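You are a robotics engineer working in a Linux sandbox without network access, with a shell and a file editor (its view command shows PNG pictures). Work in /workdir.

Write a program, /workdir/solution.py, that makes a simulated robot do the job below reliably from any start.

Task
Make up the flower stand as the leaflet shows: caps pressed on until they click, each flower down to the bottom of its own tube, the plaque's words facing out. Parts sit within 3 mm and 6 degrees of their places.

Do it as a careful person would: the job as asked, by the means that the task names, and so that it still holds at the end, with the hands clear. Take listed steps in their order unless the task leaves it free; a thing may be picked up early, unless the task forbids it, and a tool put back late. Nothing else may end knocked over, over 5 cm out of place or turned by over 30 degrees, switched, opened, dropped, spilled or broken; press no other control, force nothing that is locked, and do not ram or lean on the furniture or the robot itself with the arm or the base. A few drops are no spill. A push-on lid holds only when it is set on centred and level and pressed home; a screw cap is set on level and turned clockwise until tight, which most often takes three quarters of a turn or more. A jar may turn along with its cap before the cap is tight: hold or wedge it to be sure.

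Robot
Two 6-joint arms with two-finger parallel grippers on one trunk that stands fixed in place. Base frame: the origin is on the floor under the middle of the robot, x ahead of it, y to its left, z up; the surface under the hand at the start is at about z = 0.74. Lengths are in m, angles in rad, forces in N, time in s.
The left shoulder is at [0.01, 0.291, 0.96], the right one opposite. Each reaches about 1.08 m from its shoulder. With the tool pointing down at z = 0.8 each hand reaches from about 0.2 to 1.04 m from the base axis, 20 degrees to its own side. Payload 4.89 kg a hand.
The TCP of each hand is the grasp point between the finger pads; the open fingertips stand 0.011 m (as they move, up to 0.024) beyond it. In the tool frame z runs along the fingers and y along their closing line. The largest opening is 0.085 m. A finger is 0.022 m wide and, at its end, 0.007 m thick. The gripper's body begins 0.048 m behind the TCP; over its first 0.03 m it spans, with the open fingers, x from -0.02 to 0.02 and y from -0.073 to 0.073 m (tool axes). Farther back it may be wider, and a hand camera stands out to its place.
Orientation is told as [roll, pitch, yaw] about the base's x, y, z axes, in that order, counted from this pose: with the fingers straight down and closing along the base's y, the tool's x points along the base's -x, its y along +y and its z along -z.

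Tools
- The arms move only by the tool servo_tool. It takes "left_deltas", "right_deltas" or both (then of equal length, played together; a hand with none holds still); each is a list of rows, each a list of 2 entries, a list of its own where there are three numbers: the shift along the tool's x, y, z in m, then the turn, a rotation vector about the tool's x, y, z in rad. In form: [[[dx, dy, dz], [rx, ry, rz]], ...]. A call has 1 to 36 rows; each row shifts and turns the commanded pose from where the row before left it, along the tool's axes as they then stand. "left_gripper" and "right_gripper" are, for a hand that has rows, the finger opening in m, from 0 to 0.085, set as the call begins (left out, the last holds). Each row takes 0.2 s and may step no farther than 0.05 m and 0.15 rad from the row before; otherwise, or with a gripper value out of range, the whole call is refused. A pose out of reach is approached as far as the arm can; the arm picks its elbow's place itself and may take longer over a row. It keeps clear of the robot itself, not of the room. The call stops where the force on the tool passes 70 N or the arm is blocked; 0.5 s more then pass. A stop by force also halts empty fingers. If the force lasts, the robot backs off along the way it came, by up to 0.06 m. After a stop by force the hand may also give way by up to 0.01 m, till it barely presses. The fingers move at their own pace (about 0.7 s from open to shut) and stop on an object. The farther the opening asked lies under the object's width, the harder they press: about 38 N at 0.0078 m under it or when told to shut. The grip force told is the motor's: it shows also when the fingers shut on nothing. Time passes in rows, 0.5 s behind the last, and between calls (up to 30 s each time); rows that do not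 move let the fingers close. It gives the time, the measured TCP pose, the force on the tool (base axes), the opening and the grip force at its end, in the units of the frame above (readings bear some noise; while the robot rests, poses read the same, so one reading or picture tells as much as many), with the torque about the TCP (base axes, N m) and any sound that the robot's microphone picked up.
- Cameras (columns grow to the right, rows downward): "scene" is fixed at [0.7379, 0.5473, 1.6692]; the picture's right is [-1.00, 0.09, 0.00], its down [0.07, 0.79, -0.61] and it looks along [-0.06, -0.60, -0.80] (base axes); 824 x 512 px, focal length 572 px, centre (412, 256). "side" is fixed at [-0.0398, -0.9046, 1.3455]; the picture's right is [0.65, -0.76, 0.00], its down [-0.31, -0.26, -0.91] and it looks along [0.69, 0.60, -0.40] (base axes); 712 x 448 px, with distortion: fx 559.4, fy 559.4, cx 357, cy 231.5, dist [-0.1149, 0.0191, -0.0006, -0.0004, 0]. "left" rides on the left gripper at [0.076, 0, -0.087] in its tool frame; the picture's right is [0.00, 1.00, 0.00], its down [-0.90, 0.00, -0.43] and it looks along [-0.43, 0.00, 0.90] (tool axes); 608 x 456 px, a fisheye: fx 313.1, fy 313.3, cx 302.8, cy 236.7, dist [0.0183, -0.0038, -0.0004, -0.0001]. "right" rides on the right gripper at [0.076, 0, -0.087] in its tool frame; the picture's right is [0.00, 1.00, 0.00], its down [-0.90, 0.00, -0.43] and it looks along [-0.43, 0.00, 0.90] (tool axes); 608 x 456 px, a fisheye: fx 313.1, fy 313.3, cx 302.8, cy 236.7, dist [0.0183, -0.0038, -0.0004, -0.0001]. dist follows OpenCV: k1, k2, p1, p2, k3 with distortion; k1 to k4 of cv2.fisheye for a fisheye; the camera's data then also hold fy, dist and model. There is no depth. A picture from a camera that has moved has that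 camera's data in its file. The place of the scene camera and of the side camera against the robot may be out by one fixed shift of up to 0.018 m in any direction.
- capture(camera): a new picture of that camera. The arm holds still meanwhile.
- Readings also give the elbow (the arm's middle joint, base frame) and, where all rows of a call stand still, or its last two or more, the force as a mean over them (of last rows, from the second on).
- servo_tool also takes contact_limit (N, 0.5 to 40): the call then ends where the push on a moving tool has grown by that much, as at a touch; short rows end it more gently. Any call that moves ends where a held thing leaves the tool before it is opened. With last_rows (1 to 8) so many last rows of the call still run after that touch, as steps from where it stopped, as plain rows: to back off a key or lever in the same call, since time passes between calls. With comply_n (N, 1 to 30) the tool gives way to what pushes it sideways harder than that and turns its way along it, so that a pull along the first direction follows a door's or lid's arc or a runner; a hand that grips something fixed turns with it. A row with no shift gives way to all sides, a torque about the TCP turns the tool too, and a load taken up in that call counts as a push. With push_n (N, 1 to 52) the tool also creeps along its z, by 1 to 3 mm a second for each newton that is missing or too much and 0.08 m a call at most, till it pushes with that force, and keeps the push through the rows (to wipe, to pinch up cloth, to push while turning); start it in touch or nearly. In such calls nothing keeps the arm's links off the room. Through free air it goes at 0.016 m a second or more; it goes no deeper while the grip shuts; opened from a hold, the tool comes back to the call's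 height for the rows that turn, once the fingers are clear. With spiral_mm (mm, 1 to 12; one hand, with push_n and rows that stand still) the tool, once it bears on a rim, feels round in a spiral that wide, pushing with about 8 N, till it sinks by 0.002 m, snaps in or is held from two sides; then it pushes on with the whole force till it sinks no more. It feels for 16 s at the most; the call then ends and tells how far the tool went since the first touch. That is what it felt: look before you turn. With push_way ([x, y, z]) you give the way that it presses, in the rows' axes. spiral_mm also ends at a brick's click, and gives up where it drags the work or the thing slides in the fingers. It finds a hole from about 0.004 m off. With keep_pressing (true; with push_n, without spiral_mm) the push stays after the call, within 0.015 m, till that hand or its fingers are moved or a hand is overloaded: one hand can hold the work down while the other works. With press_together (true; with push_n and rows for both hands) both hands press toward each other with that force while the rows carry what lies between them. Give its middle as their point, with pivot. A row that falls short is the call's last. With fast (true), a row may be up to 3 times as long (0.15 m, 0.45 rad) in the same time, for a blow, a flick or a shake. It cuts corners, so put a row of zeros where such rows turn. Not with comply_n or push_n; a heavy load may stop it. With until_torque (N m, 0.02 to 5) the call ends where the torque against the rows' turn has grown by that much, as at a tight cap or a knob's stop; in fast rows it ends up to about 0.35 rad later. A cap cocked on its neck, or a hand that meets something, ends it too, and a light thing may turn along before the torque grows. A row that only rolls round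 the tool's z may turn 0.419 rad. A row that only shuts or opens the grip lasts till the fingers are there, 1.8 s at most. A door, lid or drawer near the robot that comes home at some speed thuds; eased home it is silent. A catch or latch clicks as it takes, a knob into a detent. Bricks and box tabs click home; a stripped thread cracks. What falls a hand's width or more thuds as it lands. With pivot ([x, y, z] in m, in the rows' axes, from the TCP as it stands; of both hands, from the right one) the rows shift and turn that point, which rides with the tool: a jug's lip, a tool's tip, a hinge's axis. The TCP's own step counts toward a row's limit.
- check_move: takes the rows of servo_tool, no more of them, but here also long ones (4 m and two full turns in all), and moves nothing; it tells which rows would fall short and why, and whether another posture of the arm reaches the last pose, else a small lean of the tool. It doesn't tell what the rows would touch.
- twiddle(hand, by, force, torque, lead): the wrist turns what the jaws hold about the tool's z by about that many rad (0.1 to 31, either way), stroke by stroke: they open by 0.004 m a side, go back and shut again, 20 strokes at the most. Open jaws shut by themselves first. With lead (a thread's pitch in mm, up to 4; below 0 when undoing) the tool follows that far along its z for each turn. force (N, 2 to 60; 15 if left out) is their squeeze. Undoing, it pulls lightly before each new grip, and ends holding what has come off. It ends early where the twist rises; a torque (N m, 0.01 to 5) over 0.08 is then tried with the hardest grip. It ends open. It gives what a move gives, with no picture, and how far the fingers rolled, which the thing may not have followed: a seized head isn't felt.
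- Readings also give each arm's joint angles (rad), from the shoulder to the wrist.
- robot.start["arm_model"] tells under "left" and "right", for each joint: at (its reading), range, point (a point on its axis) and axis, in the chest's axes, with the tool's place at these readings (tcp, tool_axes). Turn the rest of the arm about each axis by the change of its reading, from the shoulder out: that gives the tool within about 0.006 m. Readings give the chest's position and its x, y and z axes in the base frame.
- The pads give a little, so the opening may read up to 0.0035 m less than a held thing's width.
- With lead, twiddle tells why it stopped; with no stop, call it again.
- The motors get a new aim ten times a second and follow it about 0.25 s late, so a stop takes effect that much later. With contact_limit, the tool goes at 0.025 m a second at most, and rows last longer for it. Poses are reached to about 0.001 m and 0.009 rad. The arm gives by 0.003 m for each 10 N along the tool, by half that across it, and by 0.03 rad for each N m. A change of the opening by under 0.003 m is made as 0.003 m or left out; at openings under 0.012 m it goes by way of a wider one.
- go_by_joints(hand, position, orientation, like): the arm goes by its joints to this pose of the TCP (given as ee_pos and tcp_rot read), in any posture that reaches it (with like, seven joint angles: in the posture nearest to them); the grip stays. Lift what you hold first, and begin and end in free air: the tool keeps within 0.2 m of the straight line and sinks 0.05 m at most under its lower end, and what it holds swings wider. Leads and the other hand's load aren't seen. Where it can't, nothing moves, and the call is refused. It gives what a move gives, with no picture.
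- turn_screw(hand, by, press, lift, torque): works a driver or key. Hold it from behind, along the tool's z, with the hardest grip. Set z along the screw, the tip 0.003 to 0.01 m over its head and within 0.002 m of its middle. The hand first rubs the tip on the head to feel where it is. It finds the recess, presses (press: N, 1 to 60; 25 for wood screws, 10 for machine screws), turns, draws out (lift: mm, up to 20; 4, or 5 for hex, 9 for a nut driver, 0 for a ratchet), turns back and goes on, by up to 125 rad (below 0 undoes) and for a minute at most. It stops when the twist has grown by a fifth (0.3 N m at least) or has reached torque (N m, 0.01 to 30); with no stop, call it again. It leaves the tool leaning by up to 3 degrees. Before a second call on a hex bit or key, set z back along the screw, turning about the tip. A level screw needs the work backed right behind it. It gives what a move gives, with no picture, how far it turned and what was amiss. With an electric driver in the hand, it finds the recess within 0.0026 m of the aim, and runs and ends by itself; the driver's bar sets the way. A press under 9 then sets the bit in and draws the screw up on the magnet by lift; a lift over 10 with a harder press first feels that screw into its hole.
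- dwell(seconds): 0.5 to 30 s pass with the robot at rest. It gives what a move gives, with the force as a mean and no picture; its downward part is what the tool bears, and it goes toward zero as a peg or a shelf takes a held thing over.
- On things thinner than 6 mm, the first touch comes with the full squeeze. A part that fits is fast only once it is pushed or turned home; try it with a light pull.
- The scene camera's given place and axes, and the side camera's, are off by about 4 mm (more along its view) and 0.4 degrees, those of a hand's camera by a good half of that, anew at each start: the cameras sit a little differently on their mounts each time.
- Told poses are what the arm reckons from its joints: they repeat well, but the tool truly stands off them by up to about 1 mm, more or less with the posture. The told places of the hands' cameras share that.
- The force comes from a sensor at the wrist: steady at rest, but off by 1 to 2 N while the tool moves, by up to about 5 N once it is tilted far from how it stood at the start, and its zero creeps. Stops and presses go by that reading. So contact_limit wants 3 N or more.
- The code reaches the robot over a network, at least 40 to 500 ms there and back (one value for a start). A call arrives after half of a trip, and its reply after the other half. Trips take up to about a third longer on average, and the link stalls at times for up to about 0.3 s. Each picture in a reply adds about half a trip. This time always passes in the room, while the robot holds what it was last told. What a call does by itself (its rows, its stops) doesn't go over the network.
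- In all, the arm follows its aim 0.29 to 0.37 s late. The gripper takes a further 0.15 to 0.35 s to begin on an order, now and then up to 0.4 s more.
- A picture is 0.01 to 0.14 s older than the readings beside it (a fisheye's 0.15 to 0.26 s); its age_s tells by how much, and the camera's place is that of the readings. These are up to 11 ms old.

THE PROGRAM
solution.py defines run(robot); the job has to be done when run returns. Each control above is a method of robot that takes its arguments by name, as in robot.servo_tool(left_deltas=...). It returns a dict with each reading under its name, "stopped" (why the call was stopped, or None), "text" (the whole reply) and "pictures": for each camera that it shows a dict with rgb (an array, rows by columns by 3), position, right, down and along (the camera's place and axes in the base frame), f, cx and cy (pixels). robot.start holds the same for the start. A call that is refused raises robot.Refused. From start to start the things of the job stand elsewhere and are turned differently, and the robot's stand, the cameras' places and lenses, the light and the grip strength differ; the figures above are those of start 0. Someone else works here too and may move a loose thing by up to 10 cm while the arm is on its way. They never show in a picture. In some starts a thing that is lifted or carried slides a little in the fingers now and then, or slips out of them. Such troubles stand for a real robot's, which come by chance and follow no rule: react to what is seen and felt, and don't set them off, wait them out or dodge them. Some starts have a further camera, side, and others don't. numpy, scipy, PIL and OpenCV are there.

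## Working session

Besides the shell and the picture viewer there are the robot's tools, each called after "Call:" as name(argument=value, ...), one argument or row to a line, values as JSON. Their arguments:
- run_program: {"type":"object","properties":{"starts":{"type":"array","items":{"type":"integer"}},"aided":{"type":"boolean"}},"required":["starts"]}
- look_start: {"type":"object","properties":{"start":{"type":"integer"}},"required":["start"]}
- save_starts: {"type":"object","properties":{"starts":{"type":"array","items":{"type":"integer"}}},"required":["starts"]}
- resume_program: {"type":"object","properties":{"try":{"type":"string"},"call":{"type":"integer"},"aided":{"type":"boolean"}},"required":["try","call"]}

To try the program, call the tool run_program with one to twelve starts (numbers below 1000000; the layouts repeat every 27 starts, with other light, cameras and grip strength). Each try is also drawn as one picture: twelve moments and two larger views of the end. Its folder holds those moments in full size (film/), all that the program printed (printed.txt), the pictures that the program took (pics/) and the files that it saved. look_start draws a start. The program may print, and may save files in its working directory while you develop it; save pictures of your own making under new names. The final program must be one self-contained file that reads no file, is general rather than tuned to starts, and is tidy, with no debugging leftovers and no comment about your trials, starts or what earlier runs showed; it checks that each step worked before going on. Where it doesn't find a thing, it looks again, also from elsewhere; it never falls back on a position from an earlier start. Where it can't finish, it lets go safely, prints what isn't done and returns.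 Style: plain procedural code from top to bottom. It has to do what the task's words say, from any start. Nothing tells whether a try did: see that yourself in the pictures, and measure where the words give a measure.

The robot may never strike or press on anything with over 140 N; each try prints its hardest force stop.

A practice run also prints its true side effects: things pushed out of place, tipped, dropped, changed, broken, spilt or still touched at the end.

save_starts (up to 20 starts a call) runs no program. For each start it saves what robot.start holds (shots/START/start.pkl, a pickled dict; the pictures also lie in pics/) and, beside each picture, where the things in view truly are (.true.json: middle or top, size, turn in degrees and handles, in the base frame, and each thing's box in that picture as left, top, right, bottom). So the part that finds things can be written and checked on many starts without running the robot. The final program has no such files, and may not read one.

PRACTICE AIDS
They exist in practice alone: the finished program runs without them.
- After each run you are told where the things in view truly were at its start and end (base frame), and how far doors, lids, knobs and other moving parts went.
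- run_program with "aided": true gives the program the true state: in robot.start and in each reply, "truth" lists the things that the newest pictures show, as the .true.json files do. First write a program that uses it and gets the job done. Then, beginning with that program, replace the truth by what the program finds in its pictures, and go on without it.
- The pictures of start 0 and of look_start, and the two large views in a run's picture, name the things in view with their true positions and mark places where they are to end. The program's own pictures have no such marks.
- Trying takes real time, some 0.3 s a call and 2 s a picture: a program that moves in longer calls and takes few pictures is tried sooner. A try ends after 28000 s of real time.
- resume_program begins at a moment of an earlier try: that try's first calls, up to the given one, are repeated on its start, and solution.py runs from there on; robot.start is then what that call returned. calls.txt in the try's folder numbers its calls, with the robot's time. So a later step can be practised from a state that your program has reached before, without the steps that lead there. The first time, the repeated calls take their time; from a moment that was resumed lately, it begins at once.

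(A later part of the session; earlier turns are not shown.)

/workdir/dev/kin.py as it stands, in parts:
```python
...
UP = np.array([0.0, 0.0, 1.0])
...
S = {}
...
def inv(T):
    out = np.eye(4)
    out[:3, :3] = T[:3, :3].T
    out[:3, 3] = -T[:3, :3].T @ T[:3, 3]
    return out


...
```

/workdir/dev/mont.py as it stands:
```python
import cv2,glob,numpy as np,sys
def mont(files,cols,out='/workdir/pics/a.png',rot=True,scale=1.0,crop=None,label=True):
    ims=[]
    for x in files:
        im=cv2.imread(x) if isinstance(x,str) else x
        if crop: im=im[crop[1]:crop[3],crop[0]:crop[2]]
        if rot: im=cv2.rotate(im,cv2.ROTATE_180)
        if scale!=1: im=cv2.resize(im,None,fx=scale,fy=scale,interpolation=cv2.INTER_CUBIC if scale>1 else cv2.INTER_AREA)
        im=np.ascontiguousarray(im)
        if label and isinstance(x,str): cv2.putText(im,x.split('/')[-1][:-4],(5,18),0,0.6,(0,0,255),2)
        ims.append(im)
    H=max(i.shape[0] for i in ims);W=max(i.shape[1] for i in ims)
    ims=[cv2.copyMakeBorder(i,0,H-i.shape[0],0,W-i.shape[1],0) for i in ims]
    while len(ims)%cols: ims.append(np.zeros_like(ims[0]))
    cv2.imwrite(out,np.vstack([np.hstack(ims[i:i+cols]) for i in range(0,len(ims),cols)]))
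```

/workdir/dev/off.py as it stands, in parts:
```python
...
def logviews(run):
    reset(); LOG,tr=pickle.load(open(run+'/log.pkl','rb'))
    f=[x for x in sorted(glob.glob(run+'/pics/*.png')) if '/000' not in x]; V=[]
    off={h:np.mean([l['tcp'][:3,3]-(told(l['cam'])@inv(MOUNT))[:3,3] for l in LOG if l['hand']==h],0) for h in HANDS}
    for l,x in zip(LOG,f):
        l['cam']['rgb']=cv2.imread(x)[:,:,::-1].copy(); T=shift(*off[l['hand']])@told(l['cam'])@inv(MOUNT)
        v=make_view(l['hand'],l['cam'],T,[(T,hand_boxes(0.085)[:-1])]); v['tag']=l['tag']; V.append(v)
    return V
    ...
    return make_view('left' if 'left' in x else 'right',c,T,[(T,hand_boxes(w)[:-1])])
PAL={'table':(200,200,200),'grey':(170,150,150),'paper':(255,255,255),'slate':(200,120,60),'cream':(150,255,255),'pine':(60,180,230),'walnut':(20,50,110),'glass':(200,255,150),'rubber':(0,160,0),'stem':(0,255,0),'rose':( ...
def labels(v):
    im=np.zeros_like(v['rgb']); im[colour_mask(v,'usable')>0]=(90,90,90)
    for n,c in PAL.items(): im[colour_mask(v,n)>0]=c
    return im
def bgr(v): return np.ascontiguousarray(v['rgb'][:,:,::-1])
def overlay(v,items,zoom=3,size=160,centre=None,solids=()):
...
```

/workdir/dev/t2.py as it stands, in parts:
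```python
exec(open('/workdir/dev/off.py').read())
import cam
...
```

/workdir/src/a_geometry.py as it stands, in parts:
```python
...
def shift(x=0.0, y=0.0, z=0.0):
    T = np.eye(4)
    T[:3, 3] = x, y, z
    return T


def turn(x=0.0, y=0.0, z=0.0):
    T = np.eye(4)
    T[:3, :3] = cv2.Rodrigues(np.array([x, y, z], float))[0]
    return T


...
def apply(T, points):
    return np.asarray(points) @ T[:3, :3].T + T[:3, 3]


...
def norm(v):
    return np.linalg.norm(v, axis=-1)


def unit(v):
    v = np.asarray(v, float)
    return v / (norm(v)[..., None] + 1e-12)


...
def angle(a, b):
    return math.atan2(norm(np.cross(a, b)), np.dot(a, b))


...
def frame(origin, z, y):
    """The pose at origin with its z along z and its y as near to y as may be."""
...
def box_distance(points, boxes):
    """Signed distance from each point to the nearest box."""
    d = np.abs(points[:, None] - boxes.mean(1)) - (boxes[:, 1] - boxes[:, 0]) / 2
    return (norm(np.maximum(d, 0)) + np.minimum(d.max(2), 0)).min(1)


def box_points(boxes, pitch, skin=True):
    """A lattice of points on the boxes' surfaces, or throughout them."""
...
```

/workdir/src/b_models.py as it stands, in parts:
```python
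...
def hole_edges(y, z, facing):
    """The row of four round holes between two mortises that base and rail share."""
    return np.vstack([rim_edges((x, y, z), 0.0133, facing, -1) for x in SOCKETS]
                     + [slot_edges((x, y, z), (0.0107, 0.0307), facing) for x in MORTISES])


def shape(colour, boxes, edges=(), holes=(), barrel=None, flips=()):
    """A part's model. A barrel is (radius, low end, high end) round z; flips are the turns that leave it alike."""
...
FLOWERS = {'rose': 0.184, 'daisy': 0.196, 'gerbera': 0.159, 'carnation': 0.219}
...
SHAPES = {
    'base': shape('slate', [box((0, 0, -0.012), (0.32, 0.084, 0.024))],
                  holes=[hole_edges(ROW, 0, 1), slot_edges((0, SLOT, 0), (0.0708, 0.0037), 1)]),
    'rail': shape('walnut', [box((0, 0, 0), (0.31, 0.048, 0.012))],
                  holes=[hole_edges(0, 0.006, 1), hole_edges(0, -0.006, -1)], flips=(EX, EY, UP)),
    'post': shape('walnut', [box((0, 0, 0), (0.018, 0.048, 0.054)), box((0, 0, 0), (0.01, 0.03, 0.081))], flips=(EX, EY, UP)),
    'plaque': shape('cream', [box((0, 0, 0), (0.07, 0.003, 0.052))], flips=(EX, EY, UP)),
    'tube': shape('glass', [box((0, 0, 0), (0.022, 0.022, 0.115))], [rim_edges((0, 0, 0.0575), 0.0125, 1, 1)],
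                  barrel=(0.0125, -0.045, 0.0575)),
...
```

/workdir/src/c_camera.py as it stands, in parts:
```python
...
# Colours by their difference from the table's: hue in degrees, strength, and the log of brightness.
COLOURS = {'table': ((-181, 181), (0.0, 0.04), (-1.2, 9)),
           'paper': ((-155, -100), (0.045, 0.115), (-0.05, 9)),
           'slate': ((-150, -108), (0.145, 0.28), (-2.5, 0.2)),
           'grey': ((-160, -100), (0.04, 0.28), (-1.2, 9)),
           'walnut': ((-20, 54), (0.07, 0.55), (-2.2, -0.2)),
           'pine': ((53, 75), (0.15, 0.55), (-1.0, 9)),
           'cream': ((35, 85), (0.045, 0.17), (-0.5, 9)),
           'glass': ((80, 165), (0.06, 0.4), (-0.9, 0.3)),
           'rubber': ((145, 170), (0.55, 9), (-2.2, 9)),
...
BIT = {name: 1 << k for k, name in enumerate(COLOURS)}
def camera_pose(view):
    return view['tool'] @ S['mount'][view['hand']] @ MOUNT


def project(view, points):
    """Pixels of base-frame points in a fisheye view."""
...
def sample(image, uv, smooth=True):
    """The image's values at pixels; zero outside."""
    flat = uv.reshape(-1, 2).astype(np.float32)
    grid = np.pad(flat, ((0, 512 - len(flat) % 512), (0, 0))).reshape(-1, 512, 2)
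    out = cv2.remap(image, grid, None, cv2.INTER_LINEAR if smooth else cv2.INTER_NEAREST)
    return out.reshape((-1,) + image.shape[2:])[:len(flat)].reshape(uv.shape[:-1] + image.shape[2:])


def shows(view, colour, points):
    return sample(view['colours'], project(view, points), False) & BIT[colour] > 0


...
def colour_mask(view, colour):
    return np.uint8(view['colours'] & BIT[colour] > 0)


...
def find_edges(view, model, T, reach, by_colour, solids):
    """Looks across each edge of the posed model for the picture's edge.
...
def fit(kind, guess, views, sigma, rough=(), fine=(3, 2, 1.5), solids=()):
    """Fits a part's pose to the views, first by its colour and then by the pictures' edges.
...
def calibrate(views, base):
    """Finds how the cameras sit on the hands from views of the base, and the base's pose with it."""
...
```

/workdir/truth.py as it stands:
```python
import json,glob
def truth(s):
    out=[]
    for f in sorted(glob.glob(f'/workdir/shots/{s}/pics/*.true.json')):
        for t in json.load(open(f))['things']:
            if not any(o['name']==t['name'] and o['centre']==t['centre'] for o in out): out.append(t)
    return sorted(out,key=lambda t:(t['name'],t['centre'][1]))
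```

```bash
cd /workdir
python - <<'E'
p='src/b_models.py'; s=open(p).read()
s=s.replace("0.0133, facing","0.0135, facing").replace("(0.0107, 0.0307)","(0.0112, 0.0312)").replace("(0.0708, 0.0037)","(0.0712, 0.0042)")
s=s.replace("(0.018, 0.048, 0.054)","(0.018, 0.048, 0.0514)").replace("(0.01, 0.03, 0.081)","(0.01, 0.03, 0.0794)")
s=s.replace("""    'plaque': shape('cream', [box((0, 0, 0), (0.07, 0.003, 0.052))], flips=(EX, EY, UP)),
""","""    'plaque': shape('warm', [box((0, 0, 0), (0.07, 0.003, 0.052))]),
    'holder': shape('warm', [box((0, 0, 0), (0.07, 0.003, 0.052)), box((0, 0, -0.022), (0.1, 0.04, 0.02))]),
    'leaflet': shape('paper', [box((0, 0.002, 0), (0.42, 0.004, 0.308))]),
""")
open(p,'w').write(s)
p='src/c_camera.py'; s=open(p).read()
s=s.replace("""           'pine': ((53, 75), (0.15, 0.55), (-1.0, 9)),
           'cream': ((35, 85), (0.045, 0.17), (-0.5, 9)),
""","""           'warm': ((35, 80), (0.06, 0.55), (-0.9, 9)),
           'glow': ((20, 100), (0.0, 0.06), (-1.2, 9)),
""")
open(p,'w').write(s)
E
cat > src/d_survey.py <<'E'


# ------------------------------------------------------------------ what stands where

CELL = 0.005
CORNER = np.array([0.2, -0.85, TABLE + CELL / 2])
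CELLS = (210, 330, 30)
VOTED = ('paper', 'slate', 'walnut', 'warm', 'glass', 'rubber', 'stem', *FLOWERS)
LEAFLET_SLOPE = 0.475


def cells_round(centre, radius):
    """A slice of the survey's grid round a place, and the places of its cells."""
    low = np.clip((np.asarray(centre[:2]) - radius - CORNER[:2]) // CELL, 0, np.subtract(CELLS[:2], 1)).astype(int)
    high = np.clip((np.asarray(centre[:2]) + radius - CORNER[:2]) // CELL + 1, low + 1, CELLS[:2]).astype(int)
    cut = np.s_[low[0]:high[0], low[1]:high[1], 0:CELLS[2]]
    return cut, (np.moveaxis(np.mgrid[cut], 0, -1) * CELL + CORNER).astype(np.float32)


def carve(view, radius):
    """Marks the cells that this view shows to be empty: a colour tells how high its thing can be at the most."""
    ceiling = np.full(view['colours'].shape, 255, np.uint8)
    for colour, millimetres in (('warm', 85), ('grey', 28), ('glow', 0), ('table', 0)):
        ceiling[colour_mask(view, colour) > 0] = millimetres
    ceiling = cv2.dilate(cv2.medianBlur(ceiling, 3), np.ones((5, 5)))
    cut, cells = cells_round(camera_pose(view)[:3, 3], radius)
    uv = project(view, cells)
    S['empty'][cut] |= 255 - sample(255 - ceiling, uv, False) < (cells[..., 2] - TABLE) * 1000
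    return cut, uv


def tally(views):
    """For each cell and colour, the share of the views that show the colour there."""
    S['empty'] = np.zeros(CELLS, bool)
    seen, votes = np.zeros(CELLS, np.uint8), {colour: np.zeros(CELLS, np.uint8) for colour in VOTED}
    for view in views:
        cut, uv = carve(view, 0.45)
        thick = cv2.dilate(colour_mask(view, 'stem'), np.ones((3, 3))) * np.uint16(BIT['stem'])
        colours = sample(view['colours'] | thick, uv, False)
        seen[cut] += colours & BIT['usable'] > 0
        for colour in VOTED:
            votes[colour][cut] += colours & BIT[colour] > 0
    weight = np.where(seen > 1, np.where(S['empty'], 0.3, 1.0) / (seen + 1.0), 0).astype(np.float32)
    S['votes'] = {colour: count * weight for colour, count in votes.items()}
    S['seen'] = seen


def votes_at(colour, points):
    return ndimage.map_coordinates(S['votes'][colour], np.moveaxis((points - CORNER) / CELL, -1, 0), order=1, mode='nearest')


def forget(kind, T, margin=0.006):
    """Takes a part that is accounted for out of the votes."""
    cut, cells = cells_round(T[:3, 3], 0.26)
    votes = S['votes'][SHAPES[kind]['colour']][cut]
    live = votes > 0
    votes[live] *= box_distance(apply(inv(T), cells[live]), SHAPES[kind]['boxes']) > margin


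def pattern(kind):
    """Points of a part where its colour is to be, and where not, with their weights."""
    model, dice = SHAPES[kind], np.random.default_rng(0)
    boxes, colour = model['boxes'], model['colour']
    low, high = boxes[:, 0].min(0), boxes[:, 1].max(0)
    if kind in FLOWERS:
        stem = np.linspace(0.004, boxes[0, 1, 2], 30)[:, None] * UP
        aside = stem + 0.014 * np.tile([EX, EY, -EX, -EY, unit(EX + EY)], (6, 1))
        return [('stem', stem, 1.0), ('stem', aside, -1.0), (kind, boxes[1].mean(0) + dice.normal(0, 0.007, (20, 3)), 1.0)]
    inside = dice.permutation(box_points(boxes, 0.004 if norm(high - low) < 0.2 else 0.008, False))[:90]
    around = dice.uniform(low - 0.014, high + 0.014, (3000, 3))
    return [(colour, inside, 1.0), (colour, around[box_distance(around, boxes) > 0.006][:150], -0.8)]


def resting_poses(kind):
    """The ways in which a part may rest: each a turn, and the heights of its origin over the table."""
    side, edge, level = turn(y=np.pi / 2), turn(x=np.pi / 2), np.eye(4)
    ways = {'base': [(level, 0.024)], 'holder': [(level, 0.032)], 'leaflet': [(turn(x=-LEAFLET_SLOPE), 0.137)],
            'rail': [(level, 0.006), (edge, 0.024)], 'post': [(level, 0.0405), (side, 0.009), (edge, 0.024)],
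            'plaque': [(edge, 0.0015)], 'tube': [(level, 0.0655), (side, 0.0125)], 'cap': [(level, 0.007), (side, 0.0155)]}
    return ways[kind]


def search(kind, rest, height, dice):
    """The pose, near one way of resting, at which the votes fit a part best, and how well."""
    terms = pattern(kind)
    votes = S['votes'][terms[-1][0]]
    if kind not in FLOWERS:
        level = int(np.clip(height / CELL - 1, 0, 12))
        votes = votes[:, :, level:level + 1]
    cells = np.argwhere(votes > max(0.15, 0.4 * votes.max()))
    if not len(cells):
        return 0.0, rest
    count = 3000
    spots = cells[dice.integers(len(cells), size=count)] * CELL + CORNER
    if kind in FLOWERS:
        turns = Rotation.from_euler('yz', np.c_[dice.normal(1.45, 0.3, count), dice.uniform(0, 6.3, count)]).as_matrix()
        spots -= turns @ terms[-1][1].mean(0)
    else:
        turns = Rotation.from_euler('z', dice.uniform(0, 6.3, count)).as_matrix() @ rest[:3, :3]
        spots[:, 2] = TABLE + height
    pivot = terms[-1][1].mean(0)
    size = np.ptp(terms[0][1], axis=0).max()
    tilt = 1.0 if kind in FLOWERS else 0.0
    for spread in np.geomspace(0.012, 0.0015, 8):
        score = sum(weight * votes_at(colour, np.einsum('nij,kj->nki', turns, points) + spots[:, None]).mean(1)
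                    for colour, points, weight in terms)
        order = np.argsort(-score)[:25]
        best = score[order[0]], frame(spots[order[0]], turns[order[0], :, 2], turns[order[0], :, 1])
        order = np.tile(order, 16)
        noise = dice.normal(0, spread, (len(order), 6)) * [1, 1, tilt, tilt / size, tilt / size, 1.5 / size]
        noise[:25] = 0
        spots, turns = spots[order] + turns[order] @ pivot + noise[:, :3], Rotation.from_rotvec(noise[:, 3:]).as_matrix() @ turns[order]
        spots -= turns @ pivot
    return best


def nearest_views(views, place, count=5):
    views = [view for view in views if shows(view, 'usable', place)]
    return sorted(views, key=lambda view: norm(camera_pose(view)[:3, 3] - place))[:count]


def freedom(kind, distance, turning):
    """How far a fit may move a part; a round part is not turned about its own axis."""
    return [distance] * 3 + [turning, turning, 1e-6 if SHAPES[kind]['barrel'] else turning]


def find(kind, views):
    """The likeliest pose of a part that is not yet accounted for, and how sure that is."""
    dice, found = np.random.default_rng(0), []
    for rest, height in [(np.eye(4), 0.0)] if kind in FLOWERS else resting_poses(kind):
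        score, T = search(kind, rest, height, dice)
        near = nearest_views(views, apply(T, SHAPES[kind]['boxes'][0].mean(0)))
        if score > 0.08 and near:
            T, support = fit(kind, T, near, freedom(kind, 0.005, 0.1), (10, 6, 4), (2, 1.5))
            found.append((score * support, T, score, support))
    return max(found, key=lambda item: item[0], default=(0.0, None, 0, 0))
E
cat > dev/t3.py <<'E'
exec(open('/workdir/dev/off.py').read())
def err(kind,T,tr):
    n={'holder':'plaque'}.get(kind,kind); c=T[:3,3]+(T[:3,2]*FLOWERS[kind]/2 if kind in FLOWERS else -0.012*UP if kind=='base' else 0)
    L=[t for t in tr if t['name'].endswith(n)]
    if not L: return (c*1e3).round().astype(int).tolist(),round(np.degrees(angle(T[:3,2],UP)))
    t=min(L,key=lambda t:norm(np.array(t['centre'])-c))
    return round(norm(c-t['centre'])*1e3),round(np.degrees(angle(T[:3,2],UP))-t['tilt'])
for run in sys.argv[1:]:
    t0=time.time(); V=logviews(run); tr=truth(int(run.split('start')[1])); SV=[v for v in V if v['tag']=='survey']
    tally(SV); t1=time.time(); sc,B,*_=find('base',SV)
    B=max((fit('base',B@F,nearest_views(SV,B[:3,3]),freedom('base',.003,.01),(),(4,2,1.5)) for F in(np.eye(4),turn(z=np.pi))),key=lambda a:np.sum([np.sum(find_edges(v,SHAPES['base'],a[0],1.5,False,())[:,7]>0) for v in nearest_views(SV,B[:3,3])]))[0]
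    B=calibrate(V,B); tally(SV); out=[]; items=[]
    for kind in ['base','leaflet','rail','post','post','post','holder']+['tube']*5+['cap']*5+list(FLOWERS):
        sc,T,a,b=find(kind,SV)
        if T is None: out.append(kind+' none'); continue
        forget(kind,T); out.append('%s %.2f/%.2f %s'%(kind[:4],a,b,str(err(kind,T,tr)).replace(' ',''))); items.append((kind,T))
    print(run[-7:],round(t1-t0),round(time.time()-t1),'; '.join(out))
H=np.where(~S['empty']&(S['seen']>1),np.arange(30)+1,0).max(2)
im=cv2.resize(cv2.applyColorMap((H*8).astype(np.uint8),cv2.COLORMAP_TURBO),None,fx=3,fy=3,interpolation=0)
mont([im,np.vstack([overlay(SV[k],items,1,None) for k in(5,6)])],2)
E
python dev/t3.py runs/010_start27 runs/010_start17
```

```text
start27 2 9 base 0.58/0.74 (1,0); leaf 0.12/0.27 ([983,-159,870],26); rail 0.44/0.98 (1,0); post 0.77/0.87 (2,0); post 0.73/0.83 (2,1); post 0.46/0.37 (237,7); hold 0.62/0.89 (2,0); tube 0.51/0.72 (3,3); tube 0.49/0.78 (3,3); tube 0.46/0.71 (3,3); tube 0.46/0.74 (3,3); tube 0.36/0.49 (630,1); cap 0.51/0.94 (1,2); cap 0.50/0.94 (1,1); cap 0.43/0.97 (235,0); cap 0.42/0.88 (2,1); cap 0.09/0.34 (360,90); rose 1.22/0.93 (4,1); dais 1.17/0.96 (8,0); gerb 1.23/0.89 (0,0); carn 1.59/0.99 (3,-1)
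start17 2 9 base 0.60/0.46 (9,16); leaf 0.13/0.33 ([910,-114,865],28); rail 0.44/0.77 (4,1); post 0.73/0.77 (3,0); post 0.70/0.77 (6,1); post 0.51/0.38 (224,4); hold 0.63/0.89 (4,1); tube 0.50/0.58 (3,2); tube 0.45/0.61 (4,4); tube 0.43/0.57 (2,3); tube 0.42/0.44 (669,1); tube 0.42/0.45 (721,3); cap 0.51/0.94 (5,0); cap 0.51/0.84 (3,1); cap 0.49/0.80 (3,2); cap 0.48/0.70 (316,3); cap 0.21/0.52 (2,81); rose 1.32/0.95 (3,1); dais 1.16/0.91 (6,0); gerb 0.77/0.10 (107,-72); carn 1.27/0.95 (7,0)
```

View /workdir/pics/a.png

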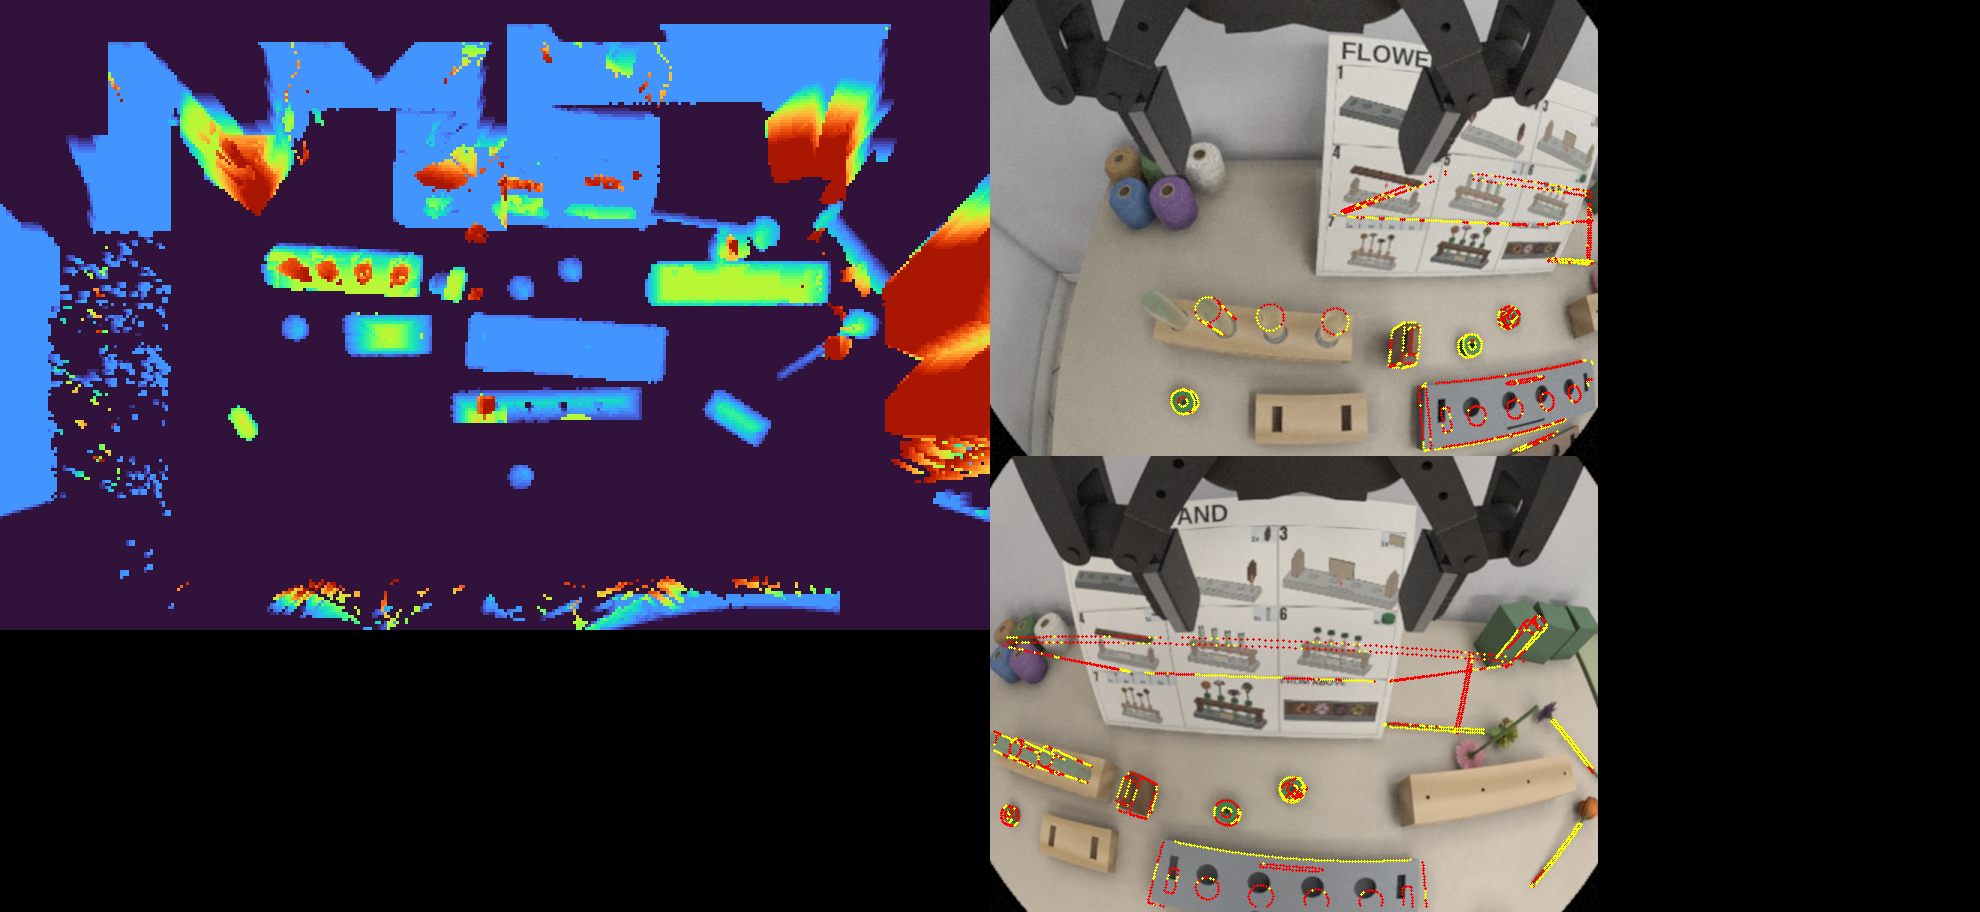

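```bash
cd /workdir; python - <<'E'
p='src/c_camera.py'; s=open(p).read()
s=s.replace("""           'grey': ((-160, -100), (0.04, 0.28), (-1.2, 9)),
""","""           'grey': ((-165, -95), (0.0, 0.28), (-1.2, 9)),
""").replace("""           'glow': ((20, 100), (0.0, 0.06), (-1.2, 9)),
""","").replace("'table': ((-181, 181), (0.0, 0.04), (-1.2, 9))","'table': ((-181, 181), (0.0, 0.06), (-1.2, 9))")
s=s.replace("'glass': ((80, 165), (0.06, 0.4), (-0.9, 0.3))","'glass': ((72, 165), (0.06, 0.33), (-0.7, 0.3))")
open(p,'w').write(s)
p='src/d_survey.py'; s=open(p).read()
s=s.replace("(('warm', 85), ('grey', 28), ('glow', 0), ('table', 0))","(('warm', 62), ('grey', 0), ('table', 0))")
s=s.replace("""    inside = dice.permutation""","""    if kind == 'leaflet':
        (rest, height), = resting_poses(kind)
        foot = dice.uniform((-0.24, -0.1, CELL / 2), (0.24, 0.02, CELL / 2), (400, 3))
        covered = (np.abs(foot[:, 0]) < 0.21) & (foot[:, 1] > -0.07)
        foot = apply(inv(shift(z=height) @ rest), foot)
        return [(colour, foot[covered], 1.0), (colour, foot[~covered], -1.0)]
    inside = dice.permutation""")
s=s.replace("""        level = int(np.clip(height / CELL - 1, 0, 12))
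""","""        level = int(np.clip((height + (rest[2, :3] @ terms[0][1].mean(0))) / CELL, 0, 12))
""")
s=s.replace("np.c_[dice.normal(1.45, 0.3, count), dice.uniform(0, 6.3, count)]","np.c_[dice.normal(1.6, 0.5, count), dice.uniform(0, 6.3, count)]")
s=s.replace("weight = np.where(seen > 1, np.where(S['empty'], 0.3, 1.0) / (seen + 1.0), 0).astype(np.float32)\n    S['votes'] = {colour: count * weight for colour, count in votes.items()}",
"""weight, doubt = np.float32(seen > 1) / (seen + 1), np.where(S['empty'], np.float32(0.3), np.float32(1))
    S['votes'] = {colour: count * weight * (1 if colour in ('paper', 'slate') else doubt) for colour, count in votes.items()}""")
s=s.replace("""        if score > 0.08 and near:
""","""        if score > 0.08 and near:
            if kind == 'base':
                T = min((T, T @ turn(z=np.pi)), key=lambda B: hole_brightness(B, near))
""")
s=s.replace("""def find(kind, views):""","""def hole_brightness(base, views):
    \"\"\"How bright the pictures are where a base at this pose would have its holes.\"\"\"
    points = apply(base, [(x + dx, ROW + dy, 0) for x in SOCKETS for dx in (-0.004, 0.004) for dy in (0.004, 0.008)])
    return np.mean([sample(view['light'], project(view, points)).mean() for view in views])


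def find(kind, views):""")
open(p,'w').write(s)
p='dev/t3.py'; s=open(p).read()
s='\n'.join(l for l in s.split('\n') if not l.startswith('    B=max('))
s=s.replace("H=np.where(~S['empty']&(S['seen']>1),np.arange(30)+1,0).max(2)","H=np.cumprod(~S['empty']&(S['seen']>1),2).sum(2)")
s=s.replace("['base','leaflet','rail','post','post','post','holder']+['tube']*5+['cap']*5","['base','leaflet','rail','post','post','holder']+['tube']*4+['cap']*4")
open(p,'w').write(s)
E
python dev/t3.py runs/010_start{5,9,14,16,20} > /tmp/o1 & python dev/t3.py runs/007_start{0,11} runs/010_start{24,25,26,17}; wait; cat /tmp/o1
```

```text
_start0 3 9 base 0.47/0.98 (1,0); leaf 0.44/0.78 ([1003,-150,881],29); rail 0.44/0.99 (1,0); post 0.75/0.86 (2,0); post 0.70/0.84 (2,1); hold 0.62/0.88 (0,0); tube 0.52/0.79 (3,2); tube 0.49/0.64 (2,2); tube 0.49/0.70 (2,2); tube 0.48/0.71 (2,3); cap 0.53/0.92 (2,1); cap 0.52/0.98 (1,1); cap 0.45/0.97 (235,1); cap 0.41/0.87 (2,1); rose 0.79/0.46 (76,52); dais 1.17/0.97 (2,0); gerb 1.27/0.81 (2,0); carn 1.55/0.97 (2,0)
start11 3 9 base 0.49/0.73 (1,1); leaf 0.42/0.92 ([1039,99,880],29); rail 0.45/0.90 (1,1); post 0.73/0.89 (1,0); post 0.63/0.84 (1,0); hold 0.64/0.87 (1,0); tube 0.51/0.65 (3,2); tube 0.50/0.54 (2,2); tube 0.48/0.60 (2,2); tube 0.47/0.56 (2,2); cap 0.52/0.97 (169,1); cap 0.47/0.96 (1,0); cap 0.47/0.97 (1,1); cap 0.46/0.91 (1,0); rose 1.41/0.87 (3,0); dais 1.03/0.97 (1,0); gerb 1.22/0.98 (1,-1); carn 0.56/0.38 (25,-8)
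start24 2 9 base 0.48/0.99 (3,0); leaf 0.43/0.91 ([997,92,877],30); rail 0.45/0.98 (2,1); post 0.72/0.87 (1,1); post 0.66/0.89 (1,1); hold 0.69/0.86 (3,0); tube 0.50/0.75 (3,1); tube 0.50/0.77 (4,1); tube 0.45/0.64 (1,2); tube 0.40/0.67 (2,1); cap 0.53/0.84 (1,0); cap 0.51/0.93 (1,2); cap 0.48/0.86 (1,1); cap 0.41/0.75 (245,2); rose 1.27/0.83 (3,0); dais 1.30/0.99 (3,-1); gerb 1.23/0.96 (2,-1); carn 0.42/0.29 (113,15)
start25 2 9 base 0.47/0.86 (2,1); leaf 0.44/0.94 ([986,19,880],29); rail 0.44/0.98 (2,0); post 0.70/0.89 (1,0); post 0.66/0.83 (1,0); hold 0.68/0.80 (2,0); tube 0.51/0.60 (2,1); tube 0.51/0.51 (1,1); tube 0.44/0.65 (2,2); tube 0.43/0.64 (2,2); cap 0.51/0.95 (1,0); cap 0.51/0.95 (1,1); cap 0.49/0.98 (2,1); cap 0.48/0.93 (127,1); rose 1.23/0.85 (2,0); dais 1.29/0.99 (2,-1); gerb 1.39/0.96 (2,-2); carn 1.48/0.95 (7,0)
start26 2 8 base 0.47/0.57 (5,24); leaf 0.46/0.58 ([879,19,871],26); rail 0.43/0.97 (5,1); post 0.63/0.87 (5,37); post 0.61/0.84 (4,2); hold 0.66/0.88 (4,0); tube 0.47/0.71 (3,2); tube 0.43/0.69 (5,2); tube 0.40/0.70 (3,2); tube 0.36/0.69 (4,2); cap 0.49/0.96 (5,1); cap 0.49/0.87 (3,0); cap 0.47/0.91 (3,1); cap 0.45/0.93 (116,2); rose 1.55/0.91 (5,0); dais 1.23/0.95 (6,-1); gerb 1.29/0.94 (2,-1); carn 1.41/0.95 (5,0)
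start17 2 8 base 0.47/0.37 (12,17); leaf 0.47/0.86 ([952,-71,882],30); rail 0.44/0.86 (3,0); post 0.72/0.86 (2,1); post 0.70/0.80 (2,0); hold 0.64/0.74 (2,0); tube 0.50/0.59 (2,2); tube 0.44/0.66 (4,2); tube 0.42/0.58 (3,4); tube 0.40/0.59 (4,3); cap 0.50/0.94 (3,1); cap 0.50/0.95 (2,0); cap 0.50/0.97 (4,1); cap 0.49/0.91 (313,2); rose 1.33/0.78 (2,1); dais 1.18/0.74 (5,0); gerb 0.80/0.33 (54,-47); carn 1.34/0.82 (5,0)
_start5 2 8 base 0.48/0.97 (1,0); leaf 0.39/0.81 ([1052,-96,879],29); rail 0.45/0.98 (1,1); post 0.71/0.90 (1,0); post 0.65/0.86 (1,1); hold 0.62/0.92 (1,0); tube 0.49/0.70 (2,2); tube 0.49/0.68 (3,2); tube 0.48/0.63 (3,1); tube 0.47/0.63 (2,1); cap 0.53/0.97 (1,1); cap 0.53/0.92 (1,0); cap 0.52/0.95 (2,0); cap 0.50/0.92 (127,0); rose 1.60/0.97 (1,0); dais 0.90/0.65 (2,-2); gerb 1.20/0.92 (5,1); carn 1.31/0.86 (5,0)
_start9 2 8 base 0.47/0.92 (1,1); leaf 0.44/0.77 ([927,-184,879],29); rail 0.45/0.97 (1,1); post 0.72/0.82 (1,0); post 0.72/0.89 (0,1); hold 0.59/0.88 (1,0); tube 0.49/0.61 (2,1); tube 0.43/0.59 (1,2); tube 0.43/0.65 (1,1); tube 0.42/0.63 (2,2); cap 0.49/0.96 (0,1); cap 0.47/0.89 (140,2); cap 0.44/0.96 (1,0); cap 0.43/0.97 (0,0); rose 1.51/0.97 (1,0); dais 1.30/0.98 (1,-1); gerb 1.16/0.95 (2,-1); carn 1.41/0.93 (2,-1)
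start14 2 8 base 0.47/0.76 (1,5); leaf 0.48/0.85 ([1004,-61,879],30); rail 0.43/0.97 (1,0); post 0.72/0.84 (1,0); post 0.59/0.79 (1,0); hold 0.64/0.92 (1,1); tube 0.49/0.71 (1,1); tube 0.47/0.57 (2,1); tube 0.45/0.65 (2,2); tube 0.43/0.76 (2,3); cap 0.50/0.97 (1,1); cap 0.48/0.94 (1,0); cap 0.47/0.94 (124,1); cap 0.43/0.89 (1,1); rose 1.46/0.92 (2,0); dais 1.05/0.94 (3,1); gerb 1.16/0.97 (1,-1); carn 0.38/0.37 (49,-77)
start16 2 9 base 0.44/0.91 (1,0); leaf 0.45/0.60 ([879,16,873],28); rail 0.44/0.99 (0,1); post 0.73/0.85 (2,0); post 0.65/0.85 (1,1); hold 0.67/0.93 (1,0); tube 0.48/0.67 (2,2); tube 0.45/0.66 (2,2); tube 0.44/0.75 (2,2); tube 0.39/0.75 (2,2); cap 0.51/0.94 (1,0); cap 0.51/0.97 (1,1); cap 0.49/0.95 (1,1); cap 0.47/0.94 (106,1); rose 1.41/0.98 (1,0); dais 1.24/0.98 (2,-1); gerb 1.14/0.97 (2,-1); carn 1.45/0.97 (3,0)
start20 2 9 base 0.47/0.96 (1,0); leaf 0.41/0.83 ([987,-29,882],30); rail 0.44/0.97 (2,1); post 0.74/0.88 (2,0); post 0.71/0.84 (2,0); hold 0.60/0.86 (1,0); tube 0.50/0.74 (2,1); tube 0.47/0.59 (3,1); tube 0.46/0.70 (2,1); tube 0.42/0.62 (3,1); cap 0.51/0.93 (2,2); cap 0.49/0.94 (2,2); cap 0.47/0.85 (3,1); cap 0.44/0.97 (107,0); rose 1.47/0.93 (9,-1); dais 1.22/0.89 (1,0); gerb 1.30/0.97 (1,-1); carn 1.41/0.92 (3,0)
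```

```bash
cd /workdir; cat > dev/t4.py <<'E'
exec(open('/workdir/dev/off.py').read())
ims=[]
for run,name in(('010_start17','gerbera'),('007_start11','carnation'),('010_start14','carnation'),('010_start24','carnation')):
    V=logviews('runs/'+run); t=[t for t in truth(int(run.split('start')[1])) if name in t['name']][0]; print(t)
    p=np.array(t['centre']); R=[v for v in V if v['tag']=='survey' and v['hand']=='right']
    for v in [R[2],R[3],R[-1]]:
        im=bgr(v).copy(); u=project(v,p); cv2.circle(im,tuple(u.astype(int).tolist()),3,(0,0,255),1)
        ims.append(cv2.resize(cv2.getRectSubPix(im,(250,170),tuple(map(float,u))),None,fx=2,fy=2,interpolation=cv2.INTER_CUBIC))
V=logviews('runs/010_start26'); W=logviews('runs/007_start0')
ims+=[cv2.resize(x,(500,340)) for x in(labels(V[3]),labels(V[8]),labels(W[9]))]
mont(ims,3)
E
python dev/t4.py | cut -c1-170
```

```text
{'name': 'short gerbera', 'centre': [0.835, -0.42, 0.818], 'size': [0.055, 0.055, 0.159], 'yaw': -113.0, 'tilt': 175, 'foot_top_z': [0.735, 0.901], 'box': [11, 299, 81, 3
{'name': 'short carnation', 'centre': [1.106, -0.082, 0.755], 'size': [0.051, 0.051, 0.219], 'yaw': 139.0, 'tilt': 84, 'foot_top_z': [0.708, 0.801]}
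{'name': 'short carnation', 'centre': [1.08, -0.227, 0.834], 'size': [0.051, 0.051, 0.219], 'yaw': -53.0, 'tilt': 142, 'foot_top_z': [0.726, 0.941]}
{'name': 'short carnation', 'centre': [1.044, -0.172, 0.756], 'size': [0.051, 0.051, 0.219], 'yaw': -131.0, 'tilt': 83, 'foot_top_z': [0.711, 0.802]}Traceback (most recent call last):
  File "/workdir/dev/t4.py", line 10, in <module>
    ims+=[cv2.resize(x,(500,340)) for x in(labels(V[3]),labels(V[8]),labels(W[9]))]
                                           ~~~~~~^^^^^^
  File "<string>", line 24, in labels
  File "/workdir/src/c_camera.py", line 103, in colour_mask
    return np.uint8(view['colours'] & BIT[colour] > 0)
                                      ~~~^^^^^^^^
KeyError: 'cream'
```

View /workdir/pics/a.png

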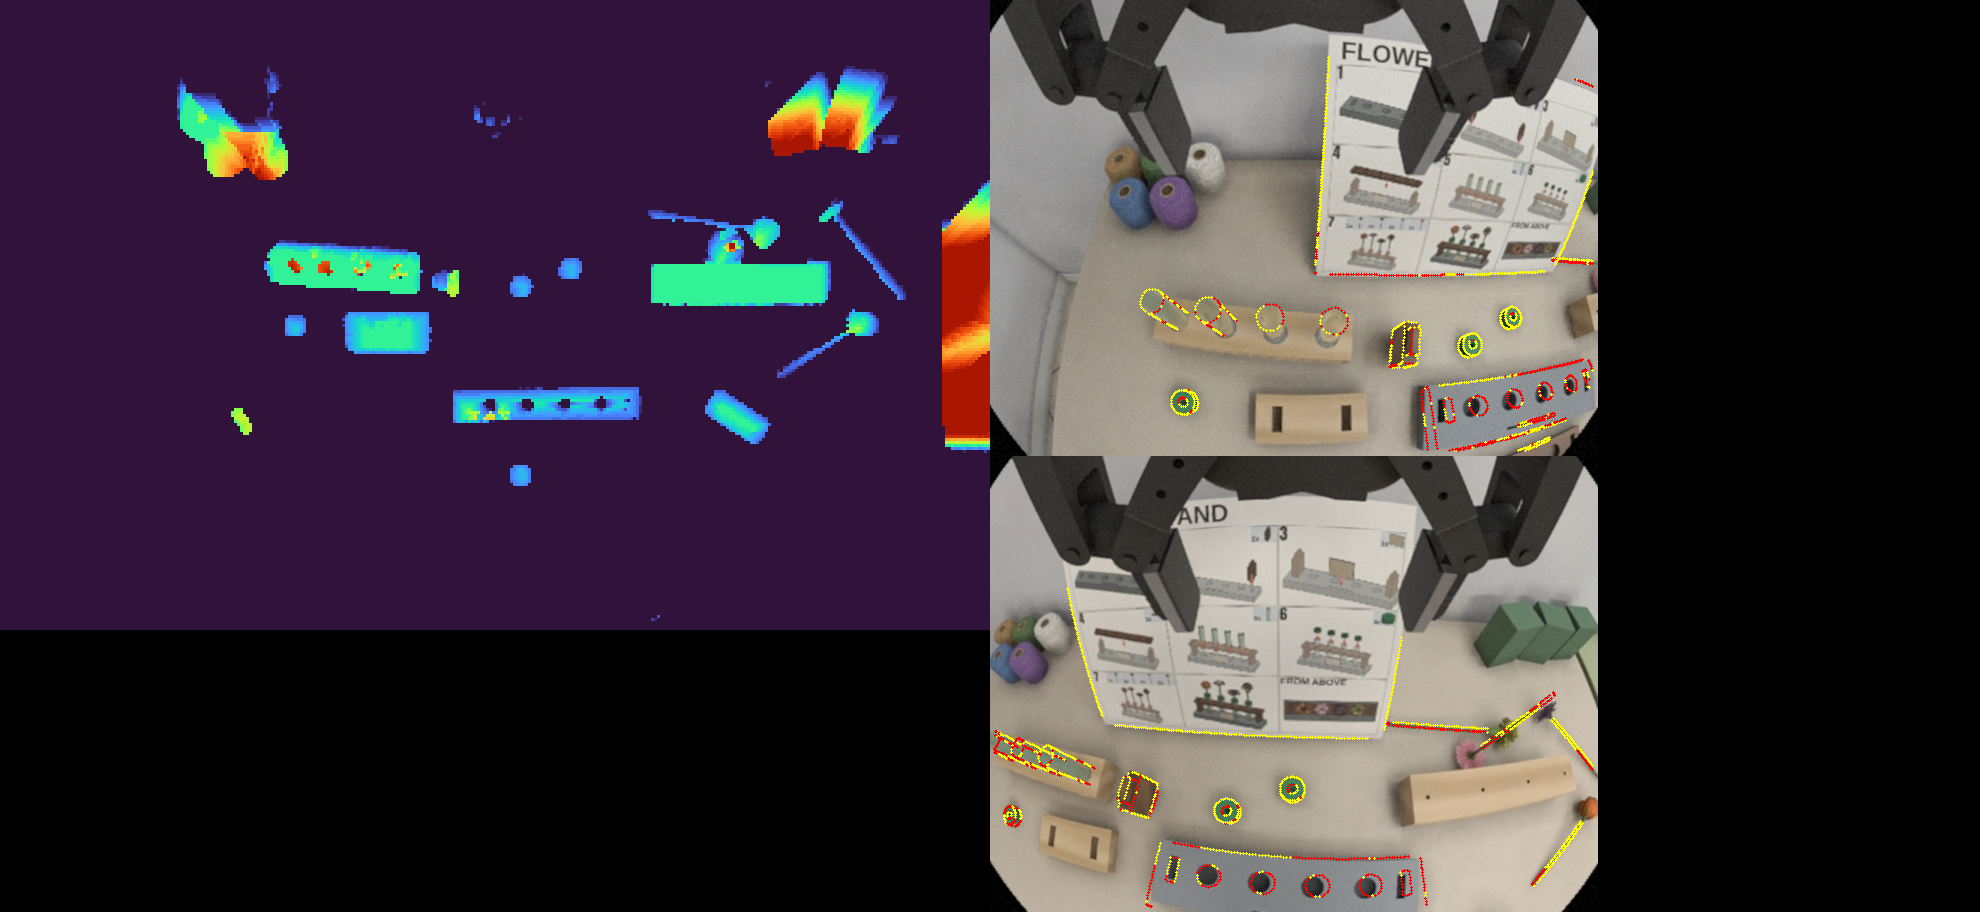

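```bash
cd /workdir; sed -i "s/'cream':(150,255,255),'pine':(60,180,230)/'warm':(60,180,230)/; s/'table':(200,200,200),'grey':(170,150,150)/'grey':(170,150,150),'table':(200,200,200)/" dev/off.py; python dev/t4.py >/dev/null
```

```text
(no output)
```

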